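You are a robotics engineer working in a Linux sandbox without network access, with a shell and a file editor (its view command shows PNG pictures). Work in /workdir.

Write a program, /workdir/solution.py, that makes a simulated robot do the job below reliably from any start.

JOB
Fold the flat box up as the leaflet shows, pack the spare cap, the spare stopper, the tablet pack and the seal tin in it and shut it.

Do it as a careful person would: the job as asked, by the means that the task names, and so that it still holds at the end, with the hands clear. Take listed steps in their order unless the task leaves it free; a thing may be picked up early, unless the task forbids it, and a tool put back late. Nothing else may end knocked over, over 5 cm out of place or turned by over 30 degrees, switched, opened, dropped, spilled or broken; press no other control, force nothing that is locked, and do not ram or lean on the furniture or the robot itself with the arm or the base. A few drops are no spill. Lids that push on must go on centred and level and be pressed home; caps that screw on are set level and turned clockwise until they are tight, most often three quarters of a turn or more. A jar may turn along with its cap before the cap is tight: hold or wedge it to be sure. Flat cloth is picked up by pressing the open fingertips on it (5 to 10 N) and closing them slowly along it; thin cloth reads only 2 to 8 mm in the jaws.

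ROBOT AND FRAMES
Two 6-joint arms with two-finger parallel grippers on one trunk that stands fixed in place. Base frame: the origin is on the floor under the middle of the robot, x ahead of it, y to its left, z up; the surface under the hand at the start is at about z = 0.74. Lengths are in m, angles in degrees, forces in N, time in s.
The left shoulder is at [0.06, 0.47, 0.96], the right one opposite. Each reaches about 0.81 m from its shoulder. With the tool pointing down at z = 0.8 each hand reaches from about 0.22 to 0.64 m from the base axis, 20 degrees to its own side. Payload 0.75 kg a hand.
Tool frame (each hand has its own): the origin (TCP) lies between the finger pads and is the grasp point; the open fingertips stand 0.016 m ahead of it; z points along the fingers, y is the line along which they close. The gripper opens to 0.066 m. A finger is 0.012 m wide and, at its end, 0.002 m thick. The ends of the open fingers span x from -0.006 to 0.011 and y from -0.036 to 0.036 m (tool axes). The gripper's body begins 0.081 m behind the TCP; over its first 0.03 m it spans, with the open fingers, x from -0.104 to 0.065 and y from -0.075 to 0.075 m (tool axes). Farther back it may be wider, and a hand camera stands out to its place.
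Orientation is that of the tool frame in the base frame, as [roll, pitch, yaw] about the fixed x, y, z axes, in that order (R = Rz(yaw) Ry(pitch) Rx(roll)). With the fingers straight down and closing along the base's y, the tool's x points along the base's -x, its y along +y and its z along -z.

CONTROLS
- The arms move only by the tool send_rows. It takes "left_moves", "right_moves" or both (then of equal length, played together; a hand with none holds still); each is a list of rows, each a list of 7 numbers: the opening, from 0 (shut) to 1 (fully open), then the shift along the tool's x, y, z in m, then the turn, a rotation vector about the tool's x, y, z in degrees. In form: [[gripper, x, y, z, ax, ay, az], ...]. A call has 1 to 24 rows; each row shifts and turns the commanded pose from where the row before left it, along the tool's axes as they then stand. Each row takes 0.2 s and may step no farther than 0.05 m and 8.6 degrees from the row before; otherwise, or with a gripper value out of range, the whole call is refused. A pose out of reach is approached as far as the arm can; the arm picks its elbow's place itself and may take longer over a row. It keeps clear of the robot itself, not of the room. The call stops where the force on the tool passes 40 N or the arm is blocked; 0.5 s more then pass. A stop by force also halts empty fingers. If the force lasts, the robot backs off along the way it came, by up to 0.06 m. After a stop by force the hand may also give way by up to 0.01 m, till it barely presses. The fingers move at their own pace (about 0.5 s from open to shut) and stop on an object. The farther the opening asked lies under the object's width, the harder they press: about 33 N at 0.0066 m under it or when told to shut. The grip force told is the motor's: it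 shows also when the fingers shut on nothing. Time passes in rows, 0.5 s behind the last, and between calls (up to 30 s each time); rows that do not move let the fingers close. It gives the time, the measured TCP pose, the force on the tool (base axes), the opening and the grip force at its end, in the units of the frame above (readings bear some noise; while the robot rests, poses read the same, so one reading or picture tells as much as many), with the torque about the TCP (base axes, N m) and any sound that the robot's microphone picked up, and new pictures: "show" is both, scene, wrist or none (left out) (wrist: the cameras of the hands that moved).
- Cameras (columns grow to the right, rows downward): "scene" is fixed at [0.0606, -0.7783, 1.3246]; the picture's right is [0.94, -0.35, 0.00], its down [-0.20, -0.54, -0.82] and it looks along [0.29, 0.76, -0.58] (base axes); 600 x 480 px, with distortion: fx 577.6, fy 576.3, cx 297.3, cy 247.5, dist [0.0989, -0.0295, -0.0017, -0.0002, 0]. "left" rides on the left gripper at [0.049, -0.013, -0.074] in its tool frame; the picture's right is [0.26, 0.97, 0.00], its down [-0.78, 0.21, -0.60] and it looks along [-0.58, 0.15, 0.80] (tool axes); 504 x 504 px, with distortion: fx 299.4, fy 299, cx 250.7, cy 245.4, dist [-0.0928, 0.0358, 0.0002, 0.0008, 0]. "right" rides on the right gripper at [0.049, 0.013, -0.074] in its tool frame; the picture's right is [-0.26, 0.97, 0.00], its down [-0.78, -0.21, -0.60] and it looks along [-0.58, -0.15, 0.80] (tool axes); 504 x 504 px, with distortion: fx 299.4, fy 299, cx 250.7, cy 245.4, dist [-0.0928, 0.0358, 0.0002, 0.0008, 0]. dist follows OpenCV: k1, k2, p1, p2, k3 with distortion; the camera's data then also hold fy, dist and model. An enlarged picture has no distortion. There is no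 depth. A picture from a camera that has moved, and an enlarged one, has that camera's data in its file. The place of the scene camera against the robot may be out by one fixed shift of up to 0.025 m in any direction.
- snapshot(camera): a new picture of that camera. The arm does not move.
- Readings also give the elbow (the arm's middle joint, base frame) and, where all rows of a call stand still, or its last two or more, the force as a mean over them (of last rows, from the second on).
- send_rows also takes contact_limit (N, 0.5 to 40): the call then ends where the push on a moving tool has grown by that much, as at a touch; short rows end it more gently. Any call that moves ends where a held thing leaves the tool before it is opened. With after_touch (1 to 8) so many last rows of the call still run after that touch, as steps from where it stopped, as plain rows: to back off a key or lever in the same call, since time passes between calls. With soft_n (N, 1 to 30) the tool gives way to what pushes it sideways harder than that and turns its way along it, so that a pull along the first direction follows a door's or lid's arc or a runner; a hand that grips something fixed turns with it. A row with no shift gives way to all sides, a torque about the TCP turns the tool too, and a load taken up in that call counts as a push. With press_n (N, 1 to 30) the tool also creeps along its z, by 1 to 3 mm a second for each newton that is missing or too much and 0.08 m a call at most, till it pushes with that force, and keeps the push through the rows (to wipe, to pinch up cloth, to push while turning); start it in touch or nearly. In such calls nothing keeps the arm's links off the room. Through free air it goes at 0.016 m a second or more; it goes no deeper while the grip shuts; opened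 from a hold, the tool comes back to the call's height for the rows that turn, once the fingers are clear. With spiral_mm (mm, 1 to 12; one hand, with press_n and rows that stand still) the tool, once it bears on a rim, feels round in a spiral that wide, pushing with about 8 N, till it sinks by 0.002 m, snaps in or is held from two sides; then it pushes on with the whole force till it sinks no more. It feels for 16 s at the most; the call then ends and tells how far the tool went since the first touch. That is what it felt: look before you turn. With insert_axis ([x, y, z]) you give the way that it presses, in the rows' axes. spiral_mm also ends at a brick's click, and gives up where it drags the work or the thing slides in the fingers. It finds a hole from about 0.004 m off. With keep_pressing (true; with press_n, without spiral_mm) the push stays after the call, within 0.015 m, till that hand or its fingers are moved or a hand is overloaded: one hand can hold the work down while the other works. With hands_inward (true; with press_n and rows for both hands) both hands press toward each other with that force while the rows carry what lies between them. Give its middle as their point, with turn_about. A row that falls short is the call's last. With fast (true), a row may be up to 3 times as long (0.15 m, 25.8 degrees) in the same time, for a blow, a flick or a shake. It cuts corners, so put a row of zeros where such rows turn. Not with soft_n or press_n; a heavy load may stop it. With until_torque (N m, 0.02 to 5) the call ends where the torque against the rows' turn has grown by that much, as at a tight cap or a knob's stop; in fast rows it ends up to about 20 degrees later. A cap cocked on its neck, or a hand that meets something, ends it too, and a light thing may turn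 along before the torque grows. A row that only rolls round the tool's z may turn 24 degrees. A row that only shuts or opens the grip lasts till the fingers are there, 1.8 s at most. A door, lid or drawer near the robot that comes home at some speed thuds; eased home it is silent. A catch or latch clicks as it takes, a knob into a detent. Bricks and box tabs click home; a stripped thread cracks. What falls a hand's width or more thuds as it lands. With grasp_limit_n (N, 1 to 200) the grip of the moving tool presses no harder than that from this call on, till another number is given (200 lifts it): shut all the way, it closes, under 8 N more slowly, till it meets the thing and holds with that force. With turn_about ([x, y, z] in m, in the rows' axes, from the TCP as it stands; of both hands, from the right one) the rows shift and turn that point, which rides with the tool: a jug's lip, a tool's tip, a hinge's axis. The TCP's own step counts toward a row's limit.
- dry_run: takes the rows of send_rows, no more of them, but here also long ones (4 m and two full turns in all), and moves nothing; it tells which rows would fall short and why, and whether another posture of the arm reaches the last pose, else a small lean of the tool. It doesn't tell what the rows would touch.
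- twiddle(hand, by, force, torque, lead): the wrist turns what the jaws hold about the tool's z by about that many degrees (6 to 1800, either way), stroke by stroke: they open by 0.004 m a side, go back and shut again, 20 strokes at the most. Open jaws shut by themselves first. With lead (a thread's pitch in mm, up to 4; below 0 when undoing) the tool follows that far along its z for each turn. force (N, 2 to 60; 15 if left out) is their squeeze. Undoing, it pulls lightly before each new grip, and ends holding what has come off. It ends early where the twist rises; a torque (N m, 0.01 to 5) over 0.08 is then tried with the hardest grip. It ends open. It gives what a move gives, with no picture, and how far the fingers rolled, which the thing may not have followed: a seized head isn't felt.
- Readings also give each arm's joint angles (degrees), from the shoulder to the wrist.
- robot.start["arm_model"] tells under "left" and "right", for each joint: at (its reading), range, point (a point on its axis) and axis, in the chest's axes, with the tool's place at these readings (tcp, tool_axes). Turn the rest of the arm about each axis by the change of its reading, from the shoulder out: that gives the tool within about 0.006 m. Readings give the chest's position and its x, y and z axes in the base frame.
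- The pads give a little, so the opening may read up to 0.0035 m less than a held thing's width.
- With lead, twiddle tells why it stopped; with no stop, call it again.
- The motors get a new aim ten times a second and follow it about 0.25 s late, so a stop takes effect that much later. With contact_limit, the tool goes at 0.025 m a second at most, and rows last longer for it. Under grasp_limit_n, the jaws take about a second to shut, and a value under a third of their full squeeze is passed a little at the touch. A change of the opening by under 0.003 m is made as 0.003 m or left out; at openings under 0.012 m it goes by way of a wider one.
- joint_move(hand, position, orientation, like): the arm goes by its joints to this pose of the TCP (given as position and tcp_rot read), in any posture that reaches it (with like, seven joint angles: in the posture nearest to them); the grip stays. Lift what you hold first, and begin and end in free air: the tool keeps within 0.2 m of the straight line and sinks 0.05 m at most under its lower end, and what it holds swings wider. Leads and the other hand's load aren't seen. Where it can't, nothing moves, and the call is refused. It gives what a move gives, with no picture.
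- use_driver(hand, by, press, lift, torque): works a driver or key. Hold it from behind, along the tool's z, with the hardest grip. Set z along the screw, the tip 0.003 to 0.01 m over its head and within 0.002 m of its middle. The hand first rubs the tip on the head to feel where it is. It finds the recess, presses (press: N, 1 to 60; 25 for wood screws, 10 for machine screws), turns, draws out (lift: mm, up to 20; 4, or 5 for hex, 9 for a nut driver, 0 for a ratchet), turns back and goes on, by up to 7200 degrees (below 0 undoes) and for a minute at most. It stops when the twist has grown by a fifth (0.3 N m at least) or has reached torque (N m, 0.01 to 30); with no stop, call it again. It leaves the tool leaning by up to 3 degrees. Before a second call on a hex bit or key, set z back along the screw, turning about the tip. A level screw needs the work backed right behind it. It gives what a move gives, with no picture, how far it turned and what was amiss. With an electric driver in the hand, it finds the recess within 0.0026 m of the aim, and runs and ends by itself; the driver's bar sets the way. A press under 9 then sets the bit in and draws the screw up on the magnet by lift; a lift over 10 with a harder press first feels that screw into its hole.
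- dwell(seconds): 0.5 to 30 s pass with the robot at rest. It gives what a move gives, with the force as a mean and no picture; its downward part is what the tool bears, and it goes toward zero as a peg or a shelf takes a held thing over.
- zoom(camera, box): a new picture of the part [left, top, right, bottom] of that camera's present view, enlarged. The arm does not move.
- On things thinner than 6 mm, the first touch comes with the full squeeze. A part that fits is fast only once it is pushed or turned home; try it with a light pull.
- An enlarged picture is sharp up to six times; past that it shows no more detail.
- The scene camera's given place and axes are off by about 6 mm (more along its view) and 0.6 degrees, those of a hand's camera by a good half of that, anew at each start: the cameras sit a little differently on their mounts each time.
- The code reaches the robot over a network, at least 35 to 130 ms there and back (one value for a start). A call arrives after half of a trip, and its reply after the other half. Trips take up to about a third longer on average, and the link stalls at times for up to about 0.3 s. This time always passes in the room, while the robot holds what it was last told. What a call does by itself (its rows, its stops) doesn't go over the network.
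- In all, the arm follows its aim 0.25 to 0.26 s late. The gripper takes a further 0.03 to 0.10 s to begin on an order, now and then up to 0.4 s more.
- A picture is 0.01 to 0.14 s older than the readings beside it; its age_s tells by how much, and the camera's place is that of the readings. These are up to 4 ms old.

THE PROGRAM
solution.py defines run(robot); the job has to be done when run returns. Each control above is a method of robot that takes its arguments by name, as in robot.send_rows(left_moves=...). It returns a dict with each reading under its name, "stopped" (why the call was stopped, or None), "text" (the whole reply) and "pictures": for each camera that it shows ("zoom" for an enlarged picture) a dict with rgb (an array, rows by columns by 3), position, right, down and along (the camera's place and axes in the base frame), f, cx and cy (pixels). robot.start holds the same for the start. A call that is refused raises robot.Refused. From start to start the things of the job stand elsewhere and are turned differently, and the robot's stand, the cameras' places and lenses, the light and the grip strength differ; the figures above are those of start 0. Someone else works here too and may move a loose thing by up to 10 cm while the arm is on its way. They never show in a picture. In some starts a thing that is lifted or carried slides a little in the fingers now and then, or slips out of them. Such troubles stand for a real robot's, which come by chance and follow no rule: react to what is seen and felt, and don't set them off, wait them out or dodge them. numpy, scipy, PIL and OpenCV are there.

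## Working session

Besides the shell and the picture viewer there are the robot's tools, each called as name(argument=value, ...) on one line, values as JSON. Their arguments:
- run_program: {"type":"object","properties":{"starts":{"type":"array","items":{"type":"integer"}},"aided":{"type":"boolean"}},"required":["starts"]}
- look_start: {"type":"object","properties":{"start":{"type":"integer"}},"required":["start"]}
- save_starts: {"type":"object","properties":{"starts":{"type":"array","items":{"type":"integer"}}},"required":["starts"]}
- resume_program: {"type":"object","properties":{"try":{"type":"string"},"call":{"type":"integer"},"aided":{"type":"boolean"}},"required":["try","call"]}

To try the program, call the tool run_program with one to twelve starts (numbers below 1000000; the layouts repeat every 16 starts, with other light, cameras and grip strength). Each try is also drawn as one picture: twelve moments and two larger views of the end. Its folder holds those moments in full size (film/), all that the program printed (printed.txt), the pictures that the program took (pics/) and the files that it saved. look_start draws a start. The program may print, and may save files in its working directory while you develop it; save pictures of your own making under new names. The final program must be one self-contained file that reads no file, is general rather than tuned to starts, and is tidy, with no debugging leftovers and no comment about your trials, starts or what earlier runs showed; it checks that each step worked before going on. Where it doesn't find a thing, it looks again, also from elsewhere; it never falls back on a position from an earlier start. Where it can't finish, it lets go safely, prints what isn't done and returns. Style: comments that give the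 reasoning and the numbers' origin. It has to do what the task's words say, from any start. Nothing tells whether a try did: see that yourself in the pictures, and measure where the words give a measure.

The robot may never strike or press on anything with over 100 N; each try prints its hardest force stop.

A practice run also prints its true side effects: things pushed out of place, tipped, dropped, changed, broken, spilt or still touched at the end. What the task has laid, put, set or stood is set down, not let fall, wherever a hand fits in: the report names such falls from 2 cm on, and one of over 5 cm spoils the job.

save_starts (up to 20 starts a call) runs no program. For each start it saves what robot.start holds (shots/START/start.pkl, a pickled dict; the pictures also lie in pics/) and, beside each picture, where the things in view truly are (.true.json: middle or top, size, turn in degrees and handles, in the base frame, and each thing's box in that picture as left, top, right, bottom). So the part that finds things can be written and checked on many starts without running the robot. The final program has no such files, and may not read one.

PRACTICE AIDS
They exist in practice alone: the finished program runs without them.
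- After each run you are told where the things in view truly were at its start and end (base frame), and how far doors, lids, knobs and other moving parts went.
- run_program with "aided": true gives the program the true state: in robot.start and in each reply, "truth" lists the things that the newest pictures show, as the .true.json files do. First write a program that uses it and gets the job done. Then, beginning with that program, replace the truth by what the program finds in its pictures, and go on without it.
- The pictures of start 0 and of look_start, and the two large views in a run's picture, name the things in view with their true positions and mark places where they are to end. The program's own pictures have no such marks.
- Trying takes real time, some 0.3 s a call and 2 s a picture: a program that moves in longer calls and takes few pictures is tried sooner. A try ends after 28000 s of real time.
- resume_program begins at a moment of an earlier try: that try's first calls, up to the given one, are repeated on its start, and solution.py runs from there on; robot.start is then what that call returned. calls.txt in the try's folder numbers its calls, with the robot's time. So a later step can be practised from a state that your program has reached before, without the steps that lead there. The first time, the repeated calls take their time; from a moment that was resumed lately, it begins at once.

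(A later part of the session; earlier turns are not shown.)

View /tmp/m.png

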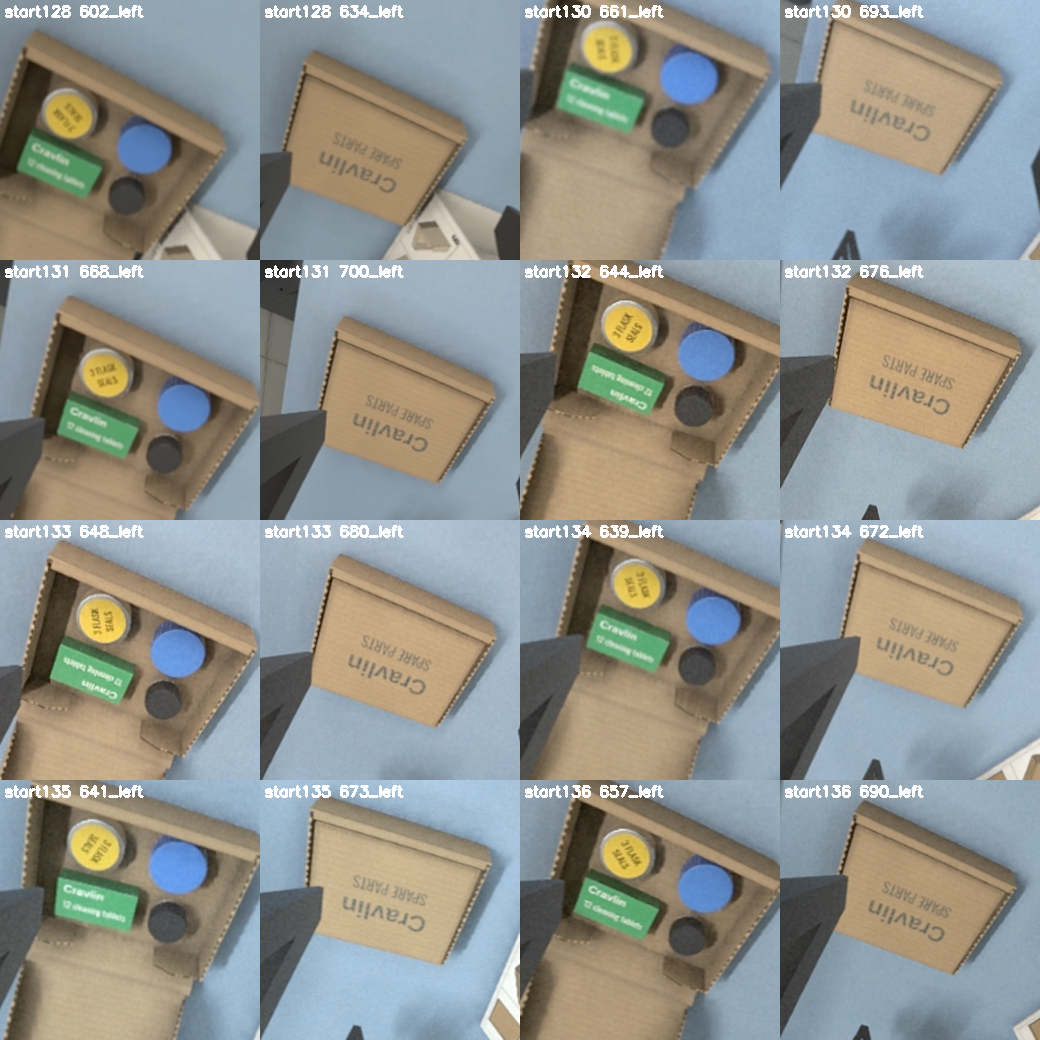

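run_program(starts=[137,138,139,140,141,142,143,144,145])

```text
start 137: the program ran to its end; ended at 1463 s after 611 calls; force stops 0; side effects: none; picture: runs/103_start137/film.png
truly, at the start (base frame, m): flat box middle [0.377, 0.015, 0.741], turned 146.0 degrees; spare cap middle [0.48, 0.215, 0.752], turned -104.0 degrees; flat box inside top [0.376, 0.014, 0.743], turned 146.0 degrees; spare stopper middle [0.322, 0.345, 0.753], turned -115.0 degrees; tablet pack middle [0.417, -0.319, 0.75], turned 32.0 degrees; seal tin middle [0.44, -0.419, 0.749], turned 129.0 degrees; flat box left lid wing middle [0.357, -0.199, 0.741], turned to 0.0 degrees (shut 90.0, open 0.0); flat box left back ear middle [0.418, -0.127, 0.741], turned to 0.0 degrees (shut 90.0, open 0.0); flat box lid middle [0.273, -0.139, 0.741], turned to 0.0 degrees (shut 90.0, open 0.0); flat box back wall middle [0.323, -0.064, 0.741], turned to -0.0 degrees (shut 90.0, open 0.0); flat box lid flap middle [0.225, -0.211, 0.741], turned to 0.0 degrees (shut 90.0, open 0.0); flat box left side middle [0.471, -0.048, 0.741], turned to 0.0 degrees (shut 90.0, open 0.0); flat box right lid wing middle [0.186, -0.084, 0.741], turned to 0.0 degrees (shut 90.0, open 0.0); flat box right side middle [0.283, 0.078, 0.741], turned to 0.0 degrees (shut 90.0, open 0.0); flat box right back ear middle [0.23, -0.001, 0.741], turned to 0.0 degrees (shut 90.0, open 0.0); flat box right front ear middle [0.338, 0.159, 0.741], turned to -0.0 degrees (shut 90.0, open 0.0)
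truly, at the end (base frame, m): flat box middle [0.404, 0.053, 0.741], turned -178.0 degrees; flat box inside top [0.404, 0.051, 0.743], turned -178.0 degrees; flat box wall top middle [0.402, 0.124, 0.785], turned to 85.7 degrees (shut 90.0, open 0.0); flat box front wall middle [0.402, 0.127, 0.763], turned to 89.3 degrees (shut 90.0, open 0.0); flat box inner wall middle [0.402, 0.12, 0.764], turned to 93.3 degrees (shut 90.0, open 0.0); flat box lid flap middle [0.402, 0.116, 0.761], turned to 84.1 degrees (shut 90.0, open 0.0); flat box lid middle [0.404, 0.046, 0.781], turned to 95.4 degrees (shut 90.0, open 0.0); flat box back wall middle [0.406, -0.022, 0.763], turned to 87.3 degrees (shut 90.0, open 0.0); flat box right side middle [0.312, 0.05, 0.763], turned to 89.7 degrees (shut 90.0, open 0.0); flat box left side middle [0.495, 0.056, 0.763], turned to 89.7 degrees (shut 90.0, open 0.0); box leaflet middle [0.69, -0.093, 0.873], turned -81.0 degrees
truly, parts that move: flat box left lid wing turns from 90 (shut) to 0 (open) degrees: 0 at the start, 0 to 172 on the way, 99.9 at the end; flat box left back ear turns from 90 (shut) to 0 (open) degrees: 0 at the start, -0.2 to 146.9 on the way, 89.5 at the end; flat box lid turns from 90 (shut) to 0 (open) degrees: 0 at the start, -0.4 to 95.4 on the way, 95.4 at the end; flat box back wall turns from 90 (shut) to 0 (open) degrees: -0 at the start, -0.1 to 90.6 on the way, 87.3 at the end; flat box lid flap turns from 90 (shut) to 0 (open) degrees: 0 at the start, 0 to 106.9 on the way, 84.1 at the end; flat box left side turns from 90 (shut) to 0 (open) degrees: 0 at the start, 0 to 134.2 on the way, 89.7 at the end; flat box right lid wing turns from 90 (shut) to 0 (open) degrees: 0 at the start, 0 to 171.3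 on the way, 98.9 at the end; flat box right side turns from 90 (shut) to 0 (open) degrees: 0 at the start, 0 to 134.2 on the way, 89.7 at the end
The box is folded, packed and shut.

start 138: the program ran to its end; ended at 1729 s after 709 calls; force stops 0; side effects: none; picture: runs/103_start138/film.png
truly, at the start (base frame, m): flat box middle [0.482, 0.004, 0.741], turned 179.0 degrees; spare cap middle [0.469, 0.332, 0.752], turned -46.0 degrees; flat box inside top [0.482, 0.002, 0.743], turned 179.0 degrees; spare stopper middle [0.555, 0.281, 0.753], turned -69.0 degrees; tablet pack middle [0.462, -0.352, 0.75], turned -155.0 degrees; seal tin middle [0.664, -0.297, 0.749], turned -140.0 degrees; flat box right lid wing middle [0.375, -0.183, 0.741], turned to 0.0 degrees (shut 90.0, open 0.0); flat box right back ear middle [0.367, -0.089, 0.741], turned to 0.0 degrees (shut 90.0, open 0.0); flat box lid middle [0.478, -0.183, 0.741], turned to 0.0 degrees (shut 90.0, open 0.0); flat box back wall middle [0.48, -0.092, 0.741], turned to -0.0 degrees (shut 90.0, open 0.0); flat box lid flap middle [0.476, -0.269, 0.741], turned to 0.0 degrees (shut 90.0, open 0.0); flat box right side middle [0.369, 0.006, 0.741], turned to 0.0 degrees (shut 90.0, open 0.0); flat box right front ear middle [0.371, 0.104, 0.741], turned to -0.0 degrees (shut 90.0, open 0.0); flat box left lid wing middle [0.581, -0.188, 0.741], turned to 0.0 degrees (shut 90.0, open 0.0); flat box left back ear middle [0.593, -0.094, 0.741], turned to 0.0 degrees (shut 90.0, open 0.0); flat box front wall middle [0.484, 0.099, 0.741], turned to -0.0 degrees (shut 90.0, open 0.0)
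truly, at the end (base frame, m): flat box inside top [0.405, 0.043, 0.743], turned -178.0 degrees; flat box wall top middle [0.402, 0.115, 0.785], turned to 88.5 degrees (shut 90.0, open 0.0); flat box front wall middle [0.401, 0.119, 0.763], turned to 89.3 degrees (shut 90.0, open 0.0); flat box inner wall middle [0.402, 0.112, 0.764], turned to 90.6 degrees (shut 90.0, open 0.0); flat box lid flap middle [0.402, 0.107, 0.761], turned to 84.1 degrees (shut 90.0, open 0.0); flat box back wall middle [0.407, -0.031, 0.763], turned to 87.3 degrees (shut 90.0, open 0.0); flat box lid middle [0.405, 0.037, 0.781], turned to 95.4 degrees (shut 90.0, open 0.0); flat box right lid wing middle [0.32, 0.036, 0.765], turned to 99.8 degrees (shut 90.0, open 0.0); flat box right side middle [0.313, 0.041, 0.763], turned to 89.6 degrees (shut 90.0, open 0.0); flat box left side middle [0.496, 0.048, 0.763], turned to 89.6 degrees (shut 90.0, open 0.0)
truly, parts that move: flat box right lid wing turns from 90 (shut) to 0 (open) degrees: 0 at the start, 0 to 172 on the way, 99.8 at the end; flat box right back ear turns from 90 (shut) to 0 (open) degrees: 0 at the start, -1.8 to 152.3 on the way, 89.3 at the end; flat box lid turns from 90 (shut) to 0 (open) degrees: 0 at the start, -0.3 to 95.4 on the way, 95.4 at the end; flat box back wall turns from 90 (shut) to 0 (open) degrees: -0 at the start, -0.1 to 90.6 on the way, 87.3 at the end; flat box lid flap turns from 90 (shut) to 0 (open) degrees: 0 at the start, 0 to 103.6 on the way, 84.1 at the end; flat box right side turns from 90 (shut) to 0 (open) degrees: 0 at the start, 0 to 135.2 on the way, 89.6 at the end; flat box right front ear turns from 90 (shut) to 0 (open) degrees: -0 at the start, -1.8 to 155.5 on the way,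 89.5 at the end; flat box left lid wing turns from 90 (shut) to 0 (open) degrees: 0 at the start, 0 to 172 on the way, 100 at the end
The box is folded, packed and shut.

start 139: the program ran to its end; ended at 1843 s after 868 calls; force stops 1, the hardest at 40 N; side effects: none; picture: runs/103_start139/film.png
truly, at the start (base frame, m): flat box middle [0.335, -0.06, 0.741], turned 144.0 degrees; spare cap middle [0.437, 0.304, 0.752], turned -21.0 degrees; flat box inside top [0.334, -0.061, 0.743], turned 144.0 degrees; spare stopper middle [0.473, 0.177, 0.753], turned 8.0 degrees; tablet pack middle [0.52, -0.399, 0.75], turned 26.0 degrees; seal tin middle [0.303, -0.39, 0.749], turned -85.0 degrees; flat box right front ear middle [0.301, 0.086, 0.741], turned to -0.0 degrees (shut 90.0, open 0.0); flat box wall top middle [0.406, 0.038, 0.741], turned to -0.0 degrees (shut 90.0, open 0.0); flat box inner wall middle [0.42, 0.057, 0.741], turned to 0.0 degrees (shut 90.0, open 0.0); flat box front wall middle [0.391, 0.018, 0.741], turned to -0.0 degrees (shut 90.0, open 0.0); flat box right side middle [0.243, 0.007, 0.741], turned to 0.0 degrees (shut 90.0, open 0.0); flat box left back ear middle [0.37, -0.203, 0.741], turned to 0.0 degrees (shut 90.0, open 0.0); flat box left lid wing middle [0.307, -0.273, 0.741], turned to 0.0 degrees (shut 90.0, open 0.0); flat box back wall middle [0.278, -0.137, 0.741], turned to -0.0 degrees (shut 90.0, open 0.0); flat box left side middle [0.426, -0.127, 0.741], turned to 0.0 degrees (shut 90.0, open 0.0); flat box left front ear middle [0.484, -0.047, 0.741], turned to -0.0 degrees (shut 90.0, open 0.0)
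truly, at the end (base frame, m): flat box middle [0.407, 0.04, 0.742], turned 174.0 degrees; spare cap middle [0.437, 0.43, 0.752], turned 8.0 degrees; flat box inside top [0.407, 0.038, 0.743], turned 174.0 degrees; spare stopper middle [0.539, 0.428, 0.753], turned 37.0 degrees; tablet pack middle [0.521, -0.44, 0.75], turned 0.0 degrees; seal tin middle [0.305, -0.438, 0.749], turned -85.0 degrees; flat box lid flap middle [0.377, -0.231, 0.742], turned to 0.2 degrees (shut 90.0, open 0.0); flat box wall top middle [0.418, 0.138, 0.779], turned to 54.5 degrees (shut 90.0, open 0.0); flat box right lid wing middle [0.283, -0.137, 0.742], turned to 1.1 degrees (shut 90.0, open 0.0); flat box lid middle [0.386, -0.145, 0.741], turned to 0.0 degrees (shut 90.0, open 0.0); flat box inner wall middle [0.415, 0.117, 0.788], turned to 56.3 degrees (shut 90.0, open 0.0); flat box front wall middle [0.416, 0.126, 0.759], turned to 52.9 degrees (shut 90.0, open 0.0); flat box left lid wing middle [0.488, -0.16, 0.742], turned to 0.0 degrees (shut 90.0, open 0.0); flat box right side middle [0.313, 0.05, 0.763], turned to 81.2 degrees (shut 90.0, open 0.0); flat box back wall middle [0.396, -0.055, 0.742], turned to -0.0 degrees (shut 90.0, open 0.0); flat box right back ear middle [0.329, -0.023, 0.766], turned to 88.2 degrees (shut 90.0, open 0.0)
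truly, parts that move: flat box right front ear turns from 90 (shut) to 0 (open) degrees: -0 at the start, -0.2 to 152.6 on the way, 85.5 at the end; flat box wall top turns from 90 (shut) to 0 (open) degrees: -0 at the start, -0 to 97.3 on the way, 54.5 at the end; flat box inner wall turns from 90 (shut) to 0 (open) degrees: 0 at the start, -0.1 to 103.1 on the way, 56.3 at the end; flat box front wall turns from 90 (shut) to 0 (open) degrees: -0 at the start, -0.1 to 90.9 on the way, 52.9 at the end; flat box right side turns from 90 (shut) to 0 (open) degrees: 0 at the start, 0 to 133.9 on the way, 81.2 at the end; flat box left back ear turns from 90 (shut) to 0 (open) degrees: 0 at the start, -1.5 to 148.8 on the way, 85.1 at the end; flat box left lid wing turns from 90 (shut) to 0 (open) degrees: 0 at the start, 0 to 0.1 on the way, 0 at the end; flat box back wall turns from 90 (shut) to 0 (open) degrees: -0 at the start, -0.7 to 0.2 on the way, -0 at the end
Not done: locking the front wall, folding the lid's wings, folding the lid's flap, raising the back wall, packing the four things, shutting the lid (it did not work in several tries).

start 140: the program ran to its end; ended at 1402 s after 586 calls; force stops 0; side effects: none; picture: runs/103_start140/film.png
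truly, at the start (base frame, m): flat box middle [0.457, -0.029, 0.741], turned -153.0 degrees; spare cap middle [0.534, 0.375, 0.752], turned -80.0 degrees; flat box inside top [0.458, -0.03, 0.743], turned -153.0 degrees; spare stopper middle [0.29, 0.368, 0.753], turned 57.0 degrees; tablet pack middle [0.464, -0.368, 0.75], turned -80.0 degrees; seal tin middle [0.334, -0.224, 0.749], turned -11.0 degrees; flat box right back ear middle [0.399, -0.164, 0.741], turned to 0.0 degrees (shut 90.0, open 0.0); flat box inner wall middle [0.392, 0.101, 0.741], turned to 0.0 degrees (shut 90.0, open 0.0); flat box wall top middle [0.403, 0.079, 0.741], turned to -0.0 degrees (shut 90.0, open 0.0); flat box right lid wing middle [0.45, -0.244, 0.741], turned to 0.0 degrees (shut 90.0, open 0.0); flat box right side middle [0.356, -0.079, 0.741], turned to 0.0 degrees (shut 90.0, open 0.0); flat box front wall middle [0.414, 0.057, 0.741], turned to -0.0 degrees (shut 90.0, open 0.0); flat box right front ear middle [0.312, 0.008, 0.741], turned to -0.0 degrees (shut 90.0, open 0.0); flat box back wall middle [0.5, -0.114, 0.741], turned to -0.0 degrees (shut 90.0, open 0.0); flat box lid middle [0.541, -0.195, 0.741], turned to 0.0 degrees (shut 90.0, open 0.0); flat box left front ear middle [0.514, 0.11, 0.741], turned to -0.0 degrees (shut 90.0, open 0.0)
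truly, at the end (base frame, m): flat box middle [0.386, 0.057, 0.741], turned -179.0 degrees; flat box inside top [0.386, 0.055, 0.743], turned -179.0 degrees; flat box wall top middle [0.384, 0.128, 0.785], turned to 89.1 degrees (shut 90.0, open 0.0); flat box front wall middle [0.384, 0.131, 0.763], turned to 89.3 degrees (shut 90.0, open 0.0); flat box inner wall middle [0.384, 0.124, 0.763], turned to 89.9 degrees (shut 90.0, open 0.0); flat box lid flap middle [0.384, 0.119, 0.761], turned to 84.1 degrees (shut 90.0, open 0.0); flat box lid middle [0.386, 0.05, 0.781], turned to 95.4 degrees (shut 90.0, open 0.0); flat box back wall middle [0.387, -0.019, 0.763], turned to 87.3 degrees (shut 90.0, open 0.0); flat box right lid wing middle [0.301, 0.05, 0.765], turned to 96.9 degrees (shut 90.0, open 0.0); flat box right side middle [0.294, 0.055, 0.763], turned to 89.6 degrees (shut 90.0, open 0.0); flat box left side middle [0.477, 0.059, 0.763], turned to 89.6 degrees (shut 90.0, open 0.0)
truly, parts that move: flat box right back ear turns from 90 (shut) to 0 (open) degrees: 0 at the start, 0 to 153.3 on the way, 89.4 at the end; flat box inner wall turns from 90 (shut) to 0 (open) degrees: 0 at the start, 0 to 110.1 on the way, 89.9 at the end; flat box wall top turns from 90 (shut) to 0 (open) degrees: -0 at the start, -0 to 90.8 on the way, 89.1 at the end; flat box right lid wing turns from 90 (shut) to 0 (open) degrees: 0 at the start, 0 to 167.9 on the way, 96.9 at the end; flat box right side turns from 90 (shut) to 0 (open) degrees: 0 at the start, 0 to 133.5 on the way, 89.6 at the end; flat box front wall turns from 90 (shut) to 0 (open) degrees: -0 at the start, -0.1 to 90.7 on the way, 89.3 at the end; flat box right front ear turns from 90 (shut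) to 0 (open) degrees: -0 at the start, -0.1 to 153.8 on the way, 89.5 at the end; flat box back wall turns from 90 (shut) to 0 (open) degrees: -0 at the start, -0.5 to 90.6 on the way, 87.3 at the end
The box is folded, packed and shut.

start 141: the program ran to its end; ended at 1455 s after 605 calls; force stops 0; side effects: none; picture: runs/103_start141/film.png
truly, at the start (base frame, m): flat box middle [0.341, 0.115, 0.741], turned -168.0 degrees; spare cap middle [0.33, 0.317, 0.752], turned -31.0 degrees; flat box inside top [0.342, 0.113, 0.743], turned -168.0 degrees; spare stopper middle [0.517, 0.333, 0.753], turned 110.0 degrees; tablet pack middle [0.292, -0.293, 0.75], turned 172.0 degrees; seal tin middle [0.445, -0.245, 0.749], turned -119.0 degrees; flat box lid middle [0.379, -0.068, 0.741], turned to 0.0 degrees (shut 90.0, open 0.0); flat box right lid wing middle [0.278, -0.091, 0.741], turned to 0.0 degrees (shut 90.0, open 0.0); flat box left front ear middle [0.432, 0.233, 0.741], turned to -0.0 degrees (shut 90.0, open 0.0); flat box lid flap middle [0.396, -0.152, 0.741], turned to 0.0 degrees (shut 90.0, open 0.0); flat box back wall middle [0.361, 0.021, 0.741], turned to -0.0 degrees (shut 90.0, open 0.0); flat box right back ear middle [0.25, -0.001, 0.741], turned to 0.0 degrees (shut 90.0, open 0.0); flat box front wall middle [0.322, 0.209, 0.741], turned to -0.0 degrees (shut 90.0, open 0.0); flat box wall top middle [0.317, 0.233, 0.741], turned to -0.0 degrees (shut 90.0, open 0.0); flat box inner wall middle [0.312, 0.257, 0.741], turned to 0.0 degrees (shut 90.0, open 0.0); flat box left side middle [0.452, 0.138, 0.741], turned to 0.0 degrees (shut 90.0, open 0.0)
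truly, at the end (base frame, m): flat box inside top [0.403, 0.043, 0.743], turned 180.0 degrees; flat box wall top middle [0.403, 0.116, 0.785], turned to 88.0 degrees (shut 90.0, open 0.0); flat box front wall middle [0.403, 0.119, 0.763], turned to 89.3 degrees (shut 90.0, open 0.0); flat box inner wall middle [0.403, 0.112, 0.764], turned to 91.0 degrees (shut 90.0, open 0.0); flat box lid flap middle [0.403, 0.108, 0.761], turned to 84.1 degrees (shut 90.0, open 0.0); flat box lid middle [0.403, 0.038, 0.781], turned to 95.4 degrees (shut 90.0, open 0.0); flat box back wall middle [0.403, -0.03, 0.763], turned to 87.3 degrees (shut 90.0, open 0.0); flat box right lid wing middle [0.318, 0.04, 0.765], turned to 97.7 degrees (shut 90.0, open 0.0); flat box right side middle [0.311, 0.045, 0.763], turned to 89.7 degrees (shut 90.0, open 0.0); flat box left side middle [0.495, 0.045, 0.763], turned to 89.7 degrees (shut 90.0, open 0.0); box leaflet middle [0.638, -0.073, 0.873], turned -81.0 degrees
truly, parts that move: flat box lid turns from 90 (shut) to 0 (open) degrees: 0 at the start, -0.3 to 95.4 on the way, 95.4 at the end; flat box right lid wing turns from 90 (shut) to 0 (open) degrees: 0 at the start, 0 to 168.8 on the way, 97.7 at the end; flat box left front ear turns from 90 (shut) to 0 (open) degrees: -0 at the start, -1.3 to 151.3 on the way, 89.5 at the end; flat box lid flap turns from 90 (shut) to 0 (open) degrees: 0 at the start, 0 to 106.2 on the way, 84.1 at the end; flat box back wall turns from 90 (shut) to 0 (open) degrees: -0 at the start, -0.1 to 90.6 on the way, 87.3 at the end; flat box right back ear turns from 90 (shut) to 0 (open) degrees: 0 at the start, 0 to 153 on the way, 89.4 at the end; flat box front wall turns from 90 (shut) to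 0 (open) degrees: -0 at the start, -0.1 to 90.7 on the way, 89.3 at the end; flat box wall top turns from 90 (shut) to 0 (open) degrees: -0 at the start, -0 to 89.9 on the way, 88 at the end
The box is folded, packed and shut.

start 142: the program ran to its end; ended at 1382 s after 585 calls; force stops 0; side effects: none; picture: runs/103_start142/film.png
truly, at the start (base frame, m): flat box middle [0.32, 0.095, 0.741], turned 179.0 degrees; spare cap middle [0.437, 0.375, 0.752], turned -95.0 degrees; flat box inside top [0.32, 0.093, 0.743], turned 179.0 degrees; spare stopper middle [0.349, 0.306, 0.753], turned 18.0 degrees; tablet pack middle [0.481, -0.312, 0.75], turned 36.0 degrees; seal tin middle [0.369, -0.272, 0.749], turned 58.0 degrees; flat box lid middle [0.317, -0.091, 0.741], turned to 0.0 degrees (shut 90.0, open 0.0); flat box lid flap middle [0.316, -0.177, 0.741], turned to 0.0 degrees (shut 90.0, open 0.0); flat box left lid wing middle [0.42, -0.096, 0.741], turned to 0.0 degrees (shut 90.0, open 0.0); flat box back wall middle [0.319, -0.001, 0.741], turned to -0.0 degrees (shut 90.0, open 0.0); flat box right lid wing middle [0.214, -0.092, 0.741], turned to 0.0 degrees (shut 90.0, open 0.0); flat box left back ear middle [0.431, -0.002, 0.741], turned to 0.0 degrees (shut 90.0, open 0.0); flat box right back ear middle [0.206, 0.002, 0.741], turned to 0.0 degrees (shut 90.0, open 0.0); flat box inner wall middle [0.323, 0.24, 0.741], turned to 0.0 degrees (shut 90.0, open 0.0); flat box wall top middle [0.322, 0.216, 0.741], turned to -0.0 degrees (shut 90.0, open 0.0); flat box front wall middle [0.322, 0.191, 0.741], turned to -0.0 degrees (shut 90.0, open 0.0)
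truly, at the end (base frame, m): flat box middle [0.407, 0.053, 0.741], turned -177.0 degrees; flat box inside top [0.407, 0.051, 0.743], turned -177.0 degrees; flat box wall top middle [0.403, 0.124, 0.785], turned to 87.3 degrees (shut 90.0, open 0.0); flat box front wall middle [0.403, 0.127, 0.763], turned to 89.3 degrees (shut 90.0, open 0.0); flat box inner wall middle [0.403, 0.12, 0.764], turned to 91.8 degrees (shut 90.0, open 0.0); flat box lid flap middle [0.404, 0.116, 0.761], turned to 84.1 degrees (shut 90.0, open 0.0); flat box lid middle [0.407, 0.046, 0.781], turned to 95.4 degrees (shut 90.0, open 0.0); flat box back wall middle [0.411, -0.022, 0.763], turned to 87.3 degrees (shut 90.0, open 0.0); flat box right lid wing middle [0.323, 0.043, 0.765], turned to 99.4 degrees (shut 90.0, open 0.0); flat box right side middle [0.315, 0.048, 0.763], turned to 89.6 degrees (shut 90.0, open 0.0); flat box left side middle [0.499, 0.058, 0.763], turned to 89.6 degrees (shut 90.0, open 0.0); box leaflet middle [0.738, -0.056, 0.873], turned -83.0 degrees
truly, parts that move: flat box lid turns from 90 (shut) to 0 (open) degrees: 0 at the start, -0.2 to 95.4 on the way, 95.4 at the end; flat box lid flap turns from 90 (shut) to 0 (open) degrees: 0 at the start, 0 to 106.8 on the way, 84.1 at the end; flat box left lid wing turns from 90 (shut) to 0 (open) degrees: 0 at the start, 0 to 172 on the way, 100 at the end; flat box back wall turns from 90 (shut) to 0 (open) degrees: -0 at the start, -0.1 to 90.6 on the way, 87.3 at the end; flat box right lid wing turns from 90 (shut) to 0 (open) degrees: 0 at the start, 0 to 172 on the way, 99.4 at the end; flat box left back ear turns from 90 (shut) to 0 (open) degrees: 0 at the start, -1.1 to 149.1 on the way, 89.4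 at the end; flat box right back ear turns from 90 (shut) to 0 (open) degrees: 0 at the start, -1.4 to 154.5 on the way, 89.5 at the end; flat box inner wall turns from 90 (shut) to 0 (open) degrees: 0 at the start, -0.1 to 110 on the way, 91.8 at the end
The box is folded, packed and shut.

start 143: the program ran to its end; ended at 1615 s after 688 calls; force stops 1, the hardest at 40 N; side effects: none; picture: runs/103_start143/film.png
truly, at the start (base frame, m): flat box middle [0.387, 0.037, 0.741], turned 149.0 degrees; spare cap middle [0.317, 0.375, 0.752], turned 177.0 degrees; flat box inside top [0.386, 0.035, 0.743], turned 149.0 degrees; spare stopper middle [0.575, 0.308, 0.753], turned 76.0 degrees; tablet pack middle [0.389, -0.321, 0.75], turned 32.0 degrees; seal tin middle [0.525, -0.23, 0.749], turned 106.0 degrees; flat box right front ear middle [0.339, 0.178, 0.741], turned to -0.0 degrees (shut 90.0, open 0.0); flat box right side middle [0.289, 0.094, 0.741], turned to 0.0 degrees (shut 90.0, open 0.0); flat box front wall middle [0.435, 0.119, 0.741], turned to -0.0 degrees (shut 90.0, open 0.0); flat box lid middle [0.292, -0.124, 0.741], turned to -0.0 degrees (shut 90.0, open 0.0); flat box wall top middle [0.448, 0.14, 0.741], turned to -0.0 degrees (shut 90.0, open 0.0); flat box left lid wing middle [0.38, -0.179, 0.741], turned to 0.0 degrees (shut 90.0, open 0.0); flat box inner wall middle [0.461, 0.162, 0.741], turned to 0.0 degrees (shut 90.0, open 0.0); flat box back wall middle [0.338, -0.046, 0.741], turned to -0.0 degrees (shut 90.0, open 0.0); flat box lid flap middle [0.248, -0.198, 0.741], turned to 0.0 degrees (shut 90.0, open 0.0); flat box left back ear middle [0.436, -0.103, 0.741], turned to 0.0 degrees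 (shut 90.0, open 0.0)
truly, at the end (base frame, m): flat box inside top [0.406, 0.045, 0.743], turned -179.0 degrees; flat box wall top middle [0.405, 0.118, 0.785], turned to 87.2 degrees (shut 90.0, open 0.0); flat box front wall middle [0.405, 0.121, 0.763], turned to 89.3 degrees (shut 90.0, open 0.0); flat box inner wall middle [0.405, 0.114, 0.764], turned to 91.8 degrees (shut 90.0, open 0.0); flat box lid flap middle [0.405, 0.11, 0.761], turned to 84.1 degrees (shut 90.0, open 0.0); flat box lid middle [0.406, 0.04, 0.781], turned to 95.4 degrees (shut 90.0, open 0.0); flat box back wall middle [0.408, -0.028, 0.763], turned to 87.3 degrees (shut 90.0, open 0.0); flat box right side middle [0.315, 0.045, 0.763], turned to 89.7 degrees (shut 90.0, open 0.0); flat box left side middle [0.498, 0.049, 0.763], turned to 89.7 degrees (shut 90.0, open 0.0)
truly, parts that move: flat box right front ear turns from 90 (shut) to 0 (open) degrees: -0 at the start, -0.4 to 152.3 on the way, 89.5 at the end; flat box right side turns from 90 (shut) to 0 (open) degrees: 0 at the start, 0 to 134.3 on the way, 89.7 at the end; flat box front wall turns from 90 (shut) to 0 (open) degrees: -0 at the start, -0.1 to 90.7 on the way, 89.3 at the end; flat box lid turns from 90 (shut) to 0 (open) degrees: -0 at the start, -0.2 to 95.4 on the way, 95.4 at the end; flat box wall top turns from 90 (shut) to 0 (open) degrees: -0 at the start, -0 to 89 on the way, 87.2 at the end; flat box left lid wing turns from 90 (shut) to 0 (open) degrees: 0 at the start, 0 to 172 on the way, 99.9 at the end; flat box inner wall turns from 90 (shut) to 0 (open) degrees: 0 at the start, 0 to 110.2 on the way, 91.8 at the end; flat box back wall turns from 90 (shut) to 0 (open) degrees: -0 at the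 start, -0.1 to 90.6 on the way, 87.3 at the end
The box is folded, packed and shut.

start 144: the program ran to its end; ended at 1420 s after 589 calls; force stops 0; side effects: none; picture: runs/103_start144/film.png
truly, at the start (base frame, m): flat box middle [0.297, 0.01, 0.741], turned 176.0 degrees; spare cap middle [0.323, 0.334, 0.752], turned 43.0 degrees; flat box inside top [0.297, 0.009, 0.743], turned 176.0 degrees; spare stopper middle [0.47, 0.203, 0.753], turned -141.0 degrees; tablet pack middle [0.313, -0.411, 0.75], turned -31.0 degrees; seal tin middle [0.435, -0.381, 0.749], turned 35.0 degrees; flat box front wall middle [0.304, 0.106, 0.741], turned to -0.0 degrees (shut 90.0, open 0.0); flat box wall top middle [0.305, 0.131, 0.741], turned to -0.0 degrees (shut 90.0, open 0.0); flat box left front ear middle [0.416, 0.1, 0.741], turned to -0.0 degrees (shut 90.0, open 0.0); flat box inner wall middle [0.307, 0.155, 0.741], turned to 0.0 degrees (shut 90.0, open 0.0); flat box left side middle [0.41, 0.003, 0.741], turned to 0.0 degrees (shut 90.0, open 0.0); flat box back wall middle [0.291, -0.085, 0.741], turned to -0.0 degrees (shut 90.0, open 0.0); flat box left back ear middle [0.404, -0.092, 0.741], turned to 0.0 degrees (shut 90.0, open 0.0); flat box lid middle [0.285, -0.176, 0.741], turned to 0.0 degrees (shut 90.0, open 0.0); flat box left lid wing middle [0.388, -0.185, 0.741], turned to 0.0 degrees (shut 90.0, open 0.0); flat box lid flap middle [0.279, -0.262, 0.741], turned to 0.0 degrees (shut 90.0, open 0.0)
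truly, at the end (base frame, m): flat box inside top [0.405, 0.044, 0.743], turned 178.0 degrees; flat box wall top middle [0.407, 0.117, 0.785], turned to 87.3 degrees (shut 90.0, open 0.0); flat box front wall middle [0.407, 0.121, 0.763], turned to 89.3 degrees (shut 90.0, open 0.0); flat box inner wall middle [0.407, 0.113, 0.764], turned to 91.8 degrees (shut 90.0, open 0.0); box leaflet middle [0.604, -0.182, 0.873], turned -90.0 degrees; flat box lid flap middle [0.407, 0.109, 0.761], turned to 84.1 degrees (shut 90.0, open 0.0); flat box lid middle [0.405, 0.039, 0.781], turned to 95.4 degrees (shut 90.0, open 0.0); flat box back wall middle [0.403, -0.029, 0.763], turned to 87.3 degrees (shut 90.0, open 0.0); flat box right lid wing middle [0.32, 0.044, 0.765], turned to 96.5 degrees (shut 90.0, open 0.0); flat box right side middle [0.314, 0.049, 0.763], turned to 89.7 degrees (shut 90.0, open 0.0); flat box left side middle [0.497, 0.044, 0.763], turned to 89.7 degrees (shut 90.0, open 0.0)
truly, parts that move: flat box front wall turns from 90 (shut) to 0 (open) degrees: -0 at the start, -0.1 to 90.7 on the way, 89.3 at the end; flat box wall top turns from 90 (shut) to 0 (open) degrees: -0 at the start, -0 to 89.1 on the way, 87.3 at the end; flat box left front ear turns from 90 (shut) to 0 (open) degrees: -0 at the start, -1 to 144 on the way, 89.5 at the end; flat box inner wall turns from 90 (shut) to 0 (open) degrees: 0 at the start, 0 to 110.5 on the way, 91.8 at the end; flat box left side turns from 90 (shut) to 0 (open) degrees: 0 at the start, 0 to 134.7 on the way, 89.7 at the end; flat box back wall turns from 90 (shut) to 0 (open) degrees: -0 at the start, -0.4 to 90.6 on the way, 87.3 at the end; flat box left back ear turns from 90 (shut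) to 0 (open) degrees: 0 at the start, -1 to 148.9 on the way, 89.4 at the end; flat box lid turns from 90 (shut) to 0 (open) degrees: 0 at the start, -0.3 to 95.4 on the way, 95.4 at the end
The box is folded, packed and shut.

start 145: the program ran to its end; ended at 1476 s after 612 calls; force stops 1, the hardest at 40 N; side effects: none; picture: runs/103_start145/film.png
truly, at the start (base frame, m): flat box middle [0.41, 0.183, 0.741], turned 176.0 degrees; spare cap middle [0.572, 0.425, 0.752], turned 29.0 degrees; flat box inside top [0.409, 0.182, 0.743], turned 176.0 degrees; spare stopper middle [0.286, 0.437, 0.753], turned -102.0 degrees; tablet pack middle [0.328, -0.292, 0.75], turned 127.0 degrees; seal tin middle [0.43, -0.199, 0.749], turned -83.0 degrees; flat box right lid wing middle [0.292, 0.003, 0.741], turned to 0.0 degrees (shut 90.0, open 0.0); flat box wall top middle [0.419, 0.304, 0.741], turned to -0.0 degrees (shut 90.0, open 0.0); flat box front wall middle [0.417, 0.279, 0.741], turned to -0.0 degrees (shut 90.0, open 0.0); flat box inner wall middle [0.421, 0.328, 0.741], turned to 0.0 degrees (shut 90.0, open 0.0); flat box lid flap middle [0.388, -0.088, 0.741], turned to 0.0 degrees (shut 90.0, open 0.0); flat box lid middle [0.395, -0.002, 0.741], turned to 0.0 degrees (shut 90.0, open 0.0); flat box right front ear middle [0.305, 0.29, 0.741], turned to -0.0 degrees (shut 90.0, open 0.0); flat box right back ear middle [0.29, 0.097, 0.741], turned to 0.0 degrees (shut 90.0, open 0.0); flat box left front ear middle [0.53, 0.272, 0.741], turned to -0.0 degrees (shut 90.0, open 0.0); flat box right side middle [0.297, 0.192, 0.741], turned to 0.0 degrees (shut 90.0, open 0.0)
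truly, at the end (base frame, m): flat box inside top [0.397, 0.049, 0.743], turned -178.0 degrees; flat box wall top middle [0.394, 0.122, 0.785], turned to 88.6 degrees (shut 90.0, open 0.0); flat box front wall middle [0.394, 0.125, 0.763], turned to 89.3 degrees (shut 90.0, open 0.0); flat box inner wall middle [0.394, 0.118, 0.764], turned to 90.5 degrees (shut 90.0, open 0.0); flat box lid flap middle [0.395, 0.113, 0.761], turned to 84.1 degrees (shut 90.0, open 0.0); flat box lid middle [0.397, 0.044, 0.781], turned to 95.4 degrees (shut 90.0, open 0.0); flat box back wall middle [0.399, -0.024, 0.763], turned to 87.3 degrees (shut 90.0, open 0.0); flat box right side middle [0.305, 0.048, 0.763], turned to 89.6 degrees (shut 90.0, open 0.0); flat box left side middle [0.488, 0.053, 0.763], turned to 89.6 degrees (shut 90.0, open 0.0)
truly, parts that move: flat box right lid wing turns from 90 (shut) to 0 (open) degrees: 0 at the start, 0 to 172 on the way, 99.7 at the end; flat box wall top turns from 90 (shut) to 0 (open) degrees: -0 at the start, -0 to 90.4 on the way, 88.6 at the end; flat box front wall turns from 90 (shut) to 0 (open) degrees: -0 at the start, -0.1 to 90.7 on the way, 89.3 at the end; flat box inner wall turns from 90 (shut) to 0 (open) degrees: 0 at the start, 0 to 110.2 on the way, 90.5 at the end; flat box lid flap turns from 90 (shut) to 0 (open) degrees: 0 at the start, 0 to 107.2 on the way, 84.1 at the end; flat box lid turns from 90 (shut) to 0 (open) degrees: 0 at the start, -0.3 to 95.4 on the way, 95.4 at the end; flat box right front ear turns from 90 (shut) to 0 (open) degrees: -0 at the start, -1.6 to 152.2 on the way, 89.5 at the end; flat box right back ear turns from 90 (shut) to 0 (open) degrees: 0 at the start, -1.6 to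 154.9 on the way, 89.4 at the end
The box is folded, packed and shut.
```

```bash
cd /workdir; cmp solution.py final_102.py && echo same; ls runs/103_start139; ls runs/103_start139/pics | grep png | sed -n '1,400p' | tr '\n' ' ' | cut -c1-2500; grep -v send_rows runs/103_start139/calls.txt | tr '\n' ';' | cut -c1-1500
```

```text
same
calls.txt
film
film.png
pics
printed.txt
solution.py
000_left.png 000_right.png 000_scene.png 003_left.png 006_left.png 010_right.png 012_right.png 017_left.png 019_left.png 022_left.png 025_left.png 027_left.png 030_left.png 032_left.png 035_left.png 037_left.png 042_left.png 044_left.png 049_right.png 051_right.png 054_right.png 057_right.png 059_right.png 062_right.png 064_right.png 067_right.png 070_right.png 072_right.png 075_right.png 079_left.png 081_left.png 094_left.png 096_left.png 099_left.png 112_left.png 116_right.png 118_right.png 130_right.png 133_right.png 135_right.png 148_right.png 150_right.png 152_left.png 165_left.png 168_right.png 180_left.png 183_right.png 197_right.png 199_left.png 215_left.png 219_right.png 234_right.png 237_left.png 251_right.png 253_left.png 271_left.png 274_right.png 288_left.png 291_right.png 305_left.png 309_right.png 323_right.png 325_left.png 338_right.png 341_left.png 357_right.png 359_left.png 374_left.png 390_left.png 392_right.png 462_left.png 464_right.png 561_left.png 563_right.png 640_left.png 642_right.png 738_left.png 740_right.png 837_left.png 839_right.png 852_right.png 855_left.png 927_left.png 929_right.png 
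173 363.2 s dwell;222 490.9 s dwell;240 540.0 s dwell;256 583.4 s dwell;272 628.6 s dwell;286 666.9 s dwell;320 749.0 s dwell;361 852.4 s dwell;367 863.6 s dwell;373 874.0 s dwell;379 883.8 s dwell;385 893.4 s dwell;391 902.5 s dwell;397 912.5 s dwell;403 922.0 s dwell;430 991.6 s dwell;436 1001.6 s dwell;448 1021.2 s dwell;458 1039.5 s dwell;468 1057.4 s dwell;478 1074.7 s dwell;488 1091.7 s dwell;498 1108.7 s dwell;525 1179.0 s dwell;531 1189.5 s dwell;537 1198.7 s dwell;543 1208.8 s dwell;549 1218.2 s dwell;559 1234.7 s dwell;569 1251.6 s dwell;575 1260.6 s dwell;602 1331.8 s dwell;608 1345.1 s dwell;620 1365.7 s dwell;630 1383.5 s dwell;640 1401.0 s dwell;650 1417.8 s dwell;660 1435.0 s dwell;670 1452.4 s dwell;697 1522.8 s dwell;707 1540.5 s dwell;717 1557.2 s dwell;727 1573.9 s dwell;737 1590.6 s dwell;747 1607.5 s dwell;757 1624.3 s dwell;767 1641.1 s dwell;810 1747.4 s dwell;816 1756.5 s dwell;822 1765.7 s dwell;828 1775.8 s dwell;836 1787.8 s dwell;842 1798.0 s dwell;848 1807.6 s dwell;854 1817.0 s dwell;
```

View /workdir/runs/103_start139/film.png

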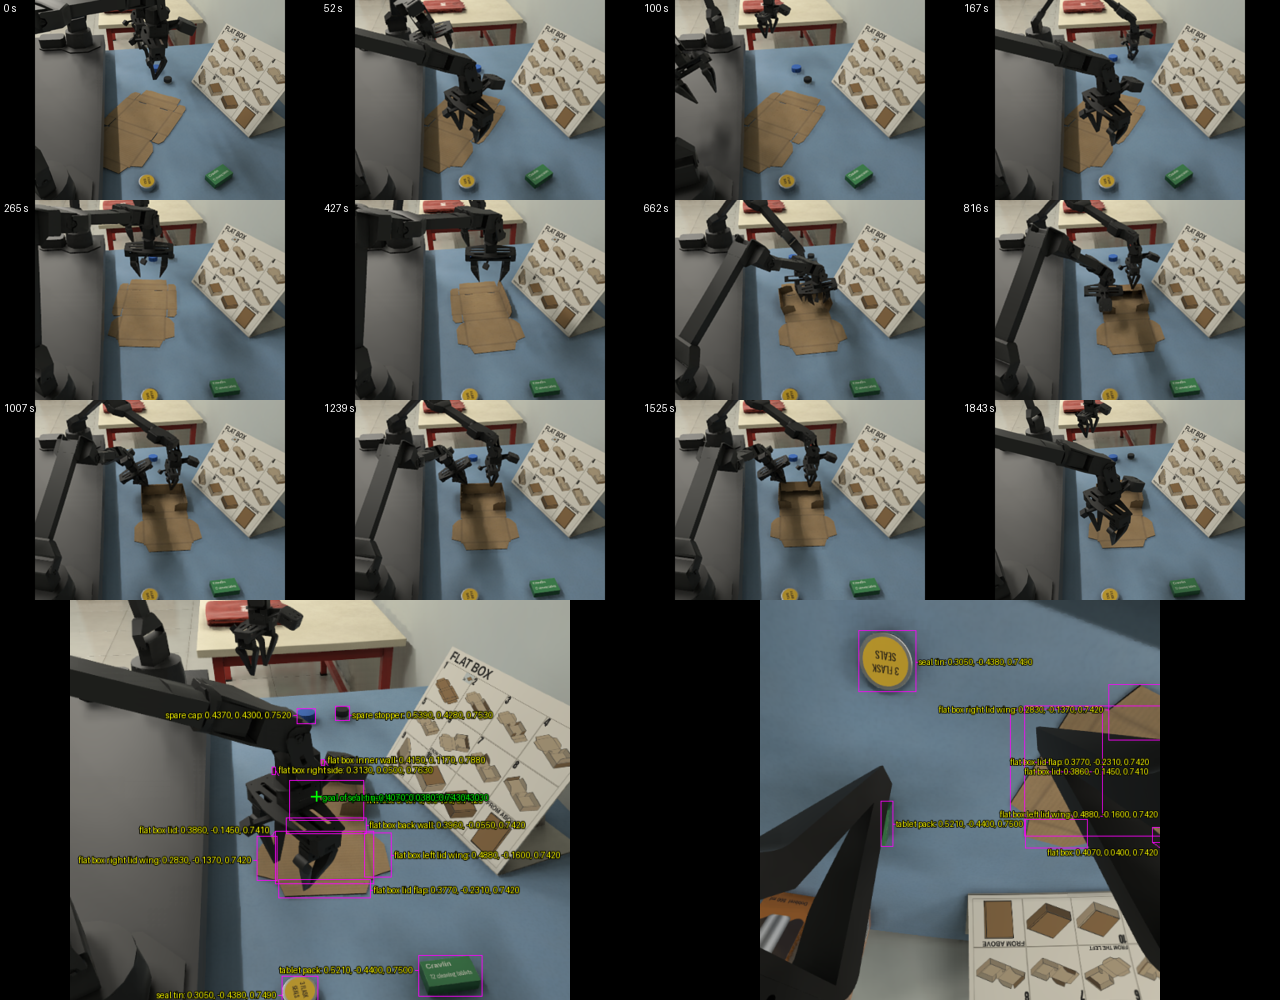

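```bash
cd /workdir; python3 - <<'E'
import cv2,numpy as np
n=['357_right','359_left','374_left','390_left','392_right','462_left','464_right','561_left']
ims=[]
for k in n:
    im=cv2.imread(f'runs/103_start139/pics/{k}.png'); im=cv2.resize(im,(378,378)); cv2.putText(im,k,(5,18),0,0.6,(255,255,255),2); ims.append(im)
cv2.imwrite('/tmp/m.png',np.vstack([np.hstack(ims[:4]),np.hstack(ims[4:])]))
E
sed -n '296,410p' runs/103_start139/calls.txt | awk '{printf "%s:%s%s ", $1,$2,($4=="dwell"?"D":"")}'; ls runs/103_start139/film
```

```text
296:692.5 297:693.9 298:695.1 299:695.9 300:696.7 301:697.5 302:698.6 303:699.6 304:704.9 305:707.8 306:709.8 307:711.8 308:713.0 309:716.2 310:717.4 311:725.1 312:726.9 313:728.9 314:730.6 315:734.9 316:736.0 317:738.0 318:743.4 319:746.4 320:749.0D 321:751.6 322:752.6 323:756.0 324:757.2 325:761.0 326:762.2 327:767.4 328:768.4 329:769.4 330:771.4 331:772.4 332:774.3 333:776.6 334:778.0 335:779.8 336:782.8 337:787.6 338:789.6 339:790.8 340:793.8 341:795.0 342:802.7 343:803.6 344:805.4 345:807.4 346:809.2 347:812.6 348:813.8 349:816.5 350:818.3 351:819.4 352:825.4 353:827.0 354:828.5 355:834.0 356:838.4 357:840.0 358:841.5 359:844.1 360:850.8 361:852.4D 362:854.9 363:856.1 364:858.9 365:860.6 366:862.1 367:863.6D 368:865.8 369:867.0 370:868.0 371:870.4 372:872.4 373:874.0D 374:876.3 375:877.5 376:878.9 377:880.6 378:882.3 379:883.8D 380:886.0 381:887.2 382:888.4 383:890.2 384:891.8 385:893.4D 386:895.6 387:896.8 388:898.0 389:899.8 390:900.9 391:902.5D 392:904.7 393:905.9 394:907.5 395:909.3 396:910.9 397:912.5D 398:914.7 399:915.9 400:917.5 401:919.2 402:920.4 403:922.0D 404:923.2 405:925.5 406:927.1 407:930.5 408:931.7 409:933.5 410:934.7 00_0s.png
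01_52s.png
02_100s.png
03_167s.png
04_265s.png
05_427s.png
06_662s.png
07_816s.png
08_1007s.png
09_1239s.png
10_1525s.png
11_1843s.png
```

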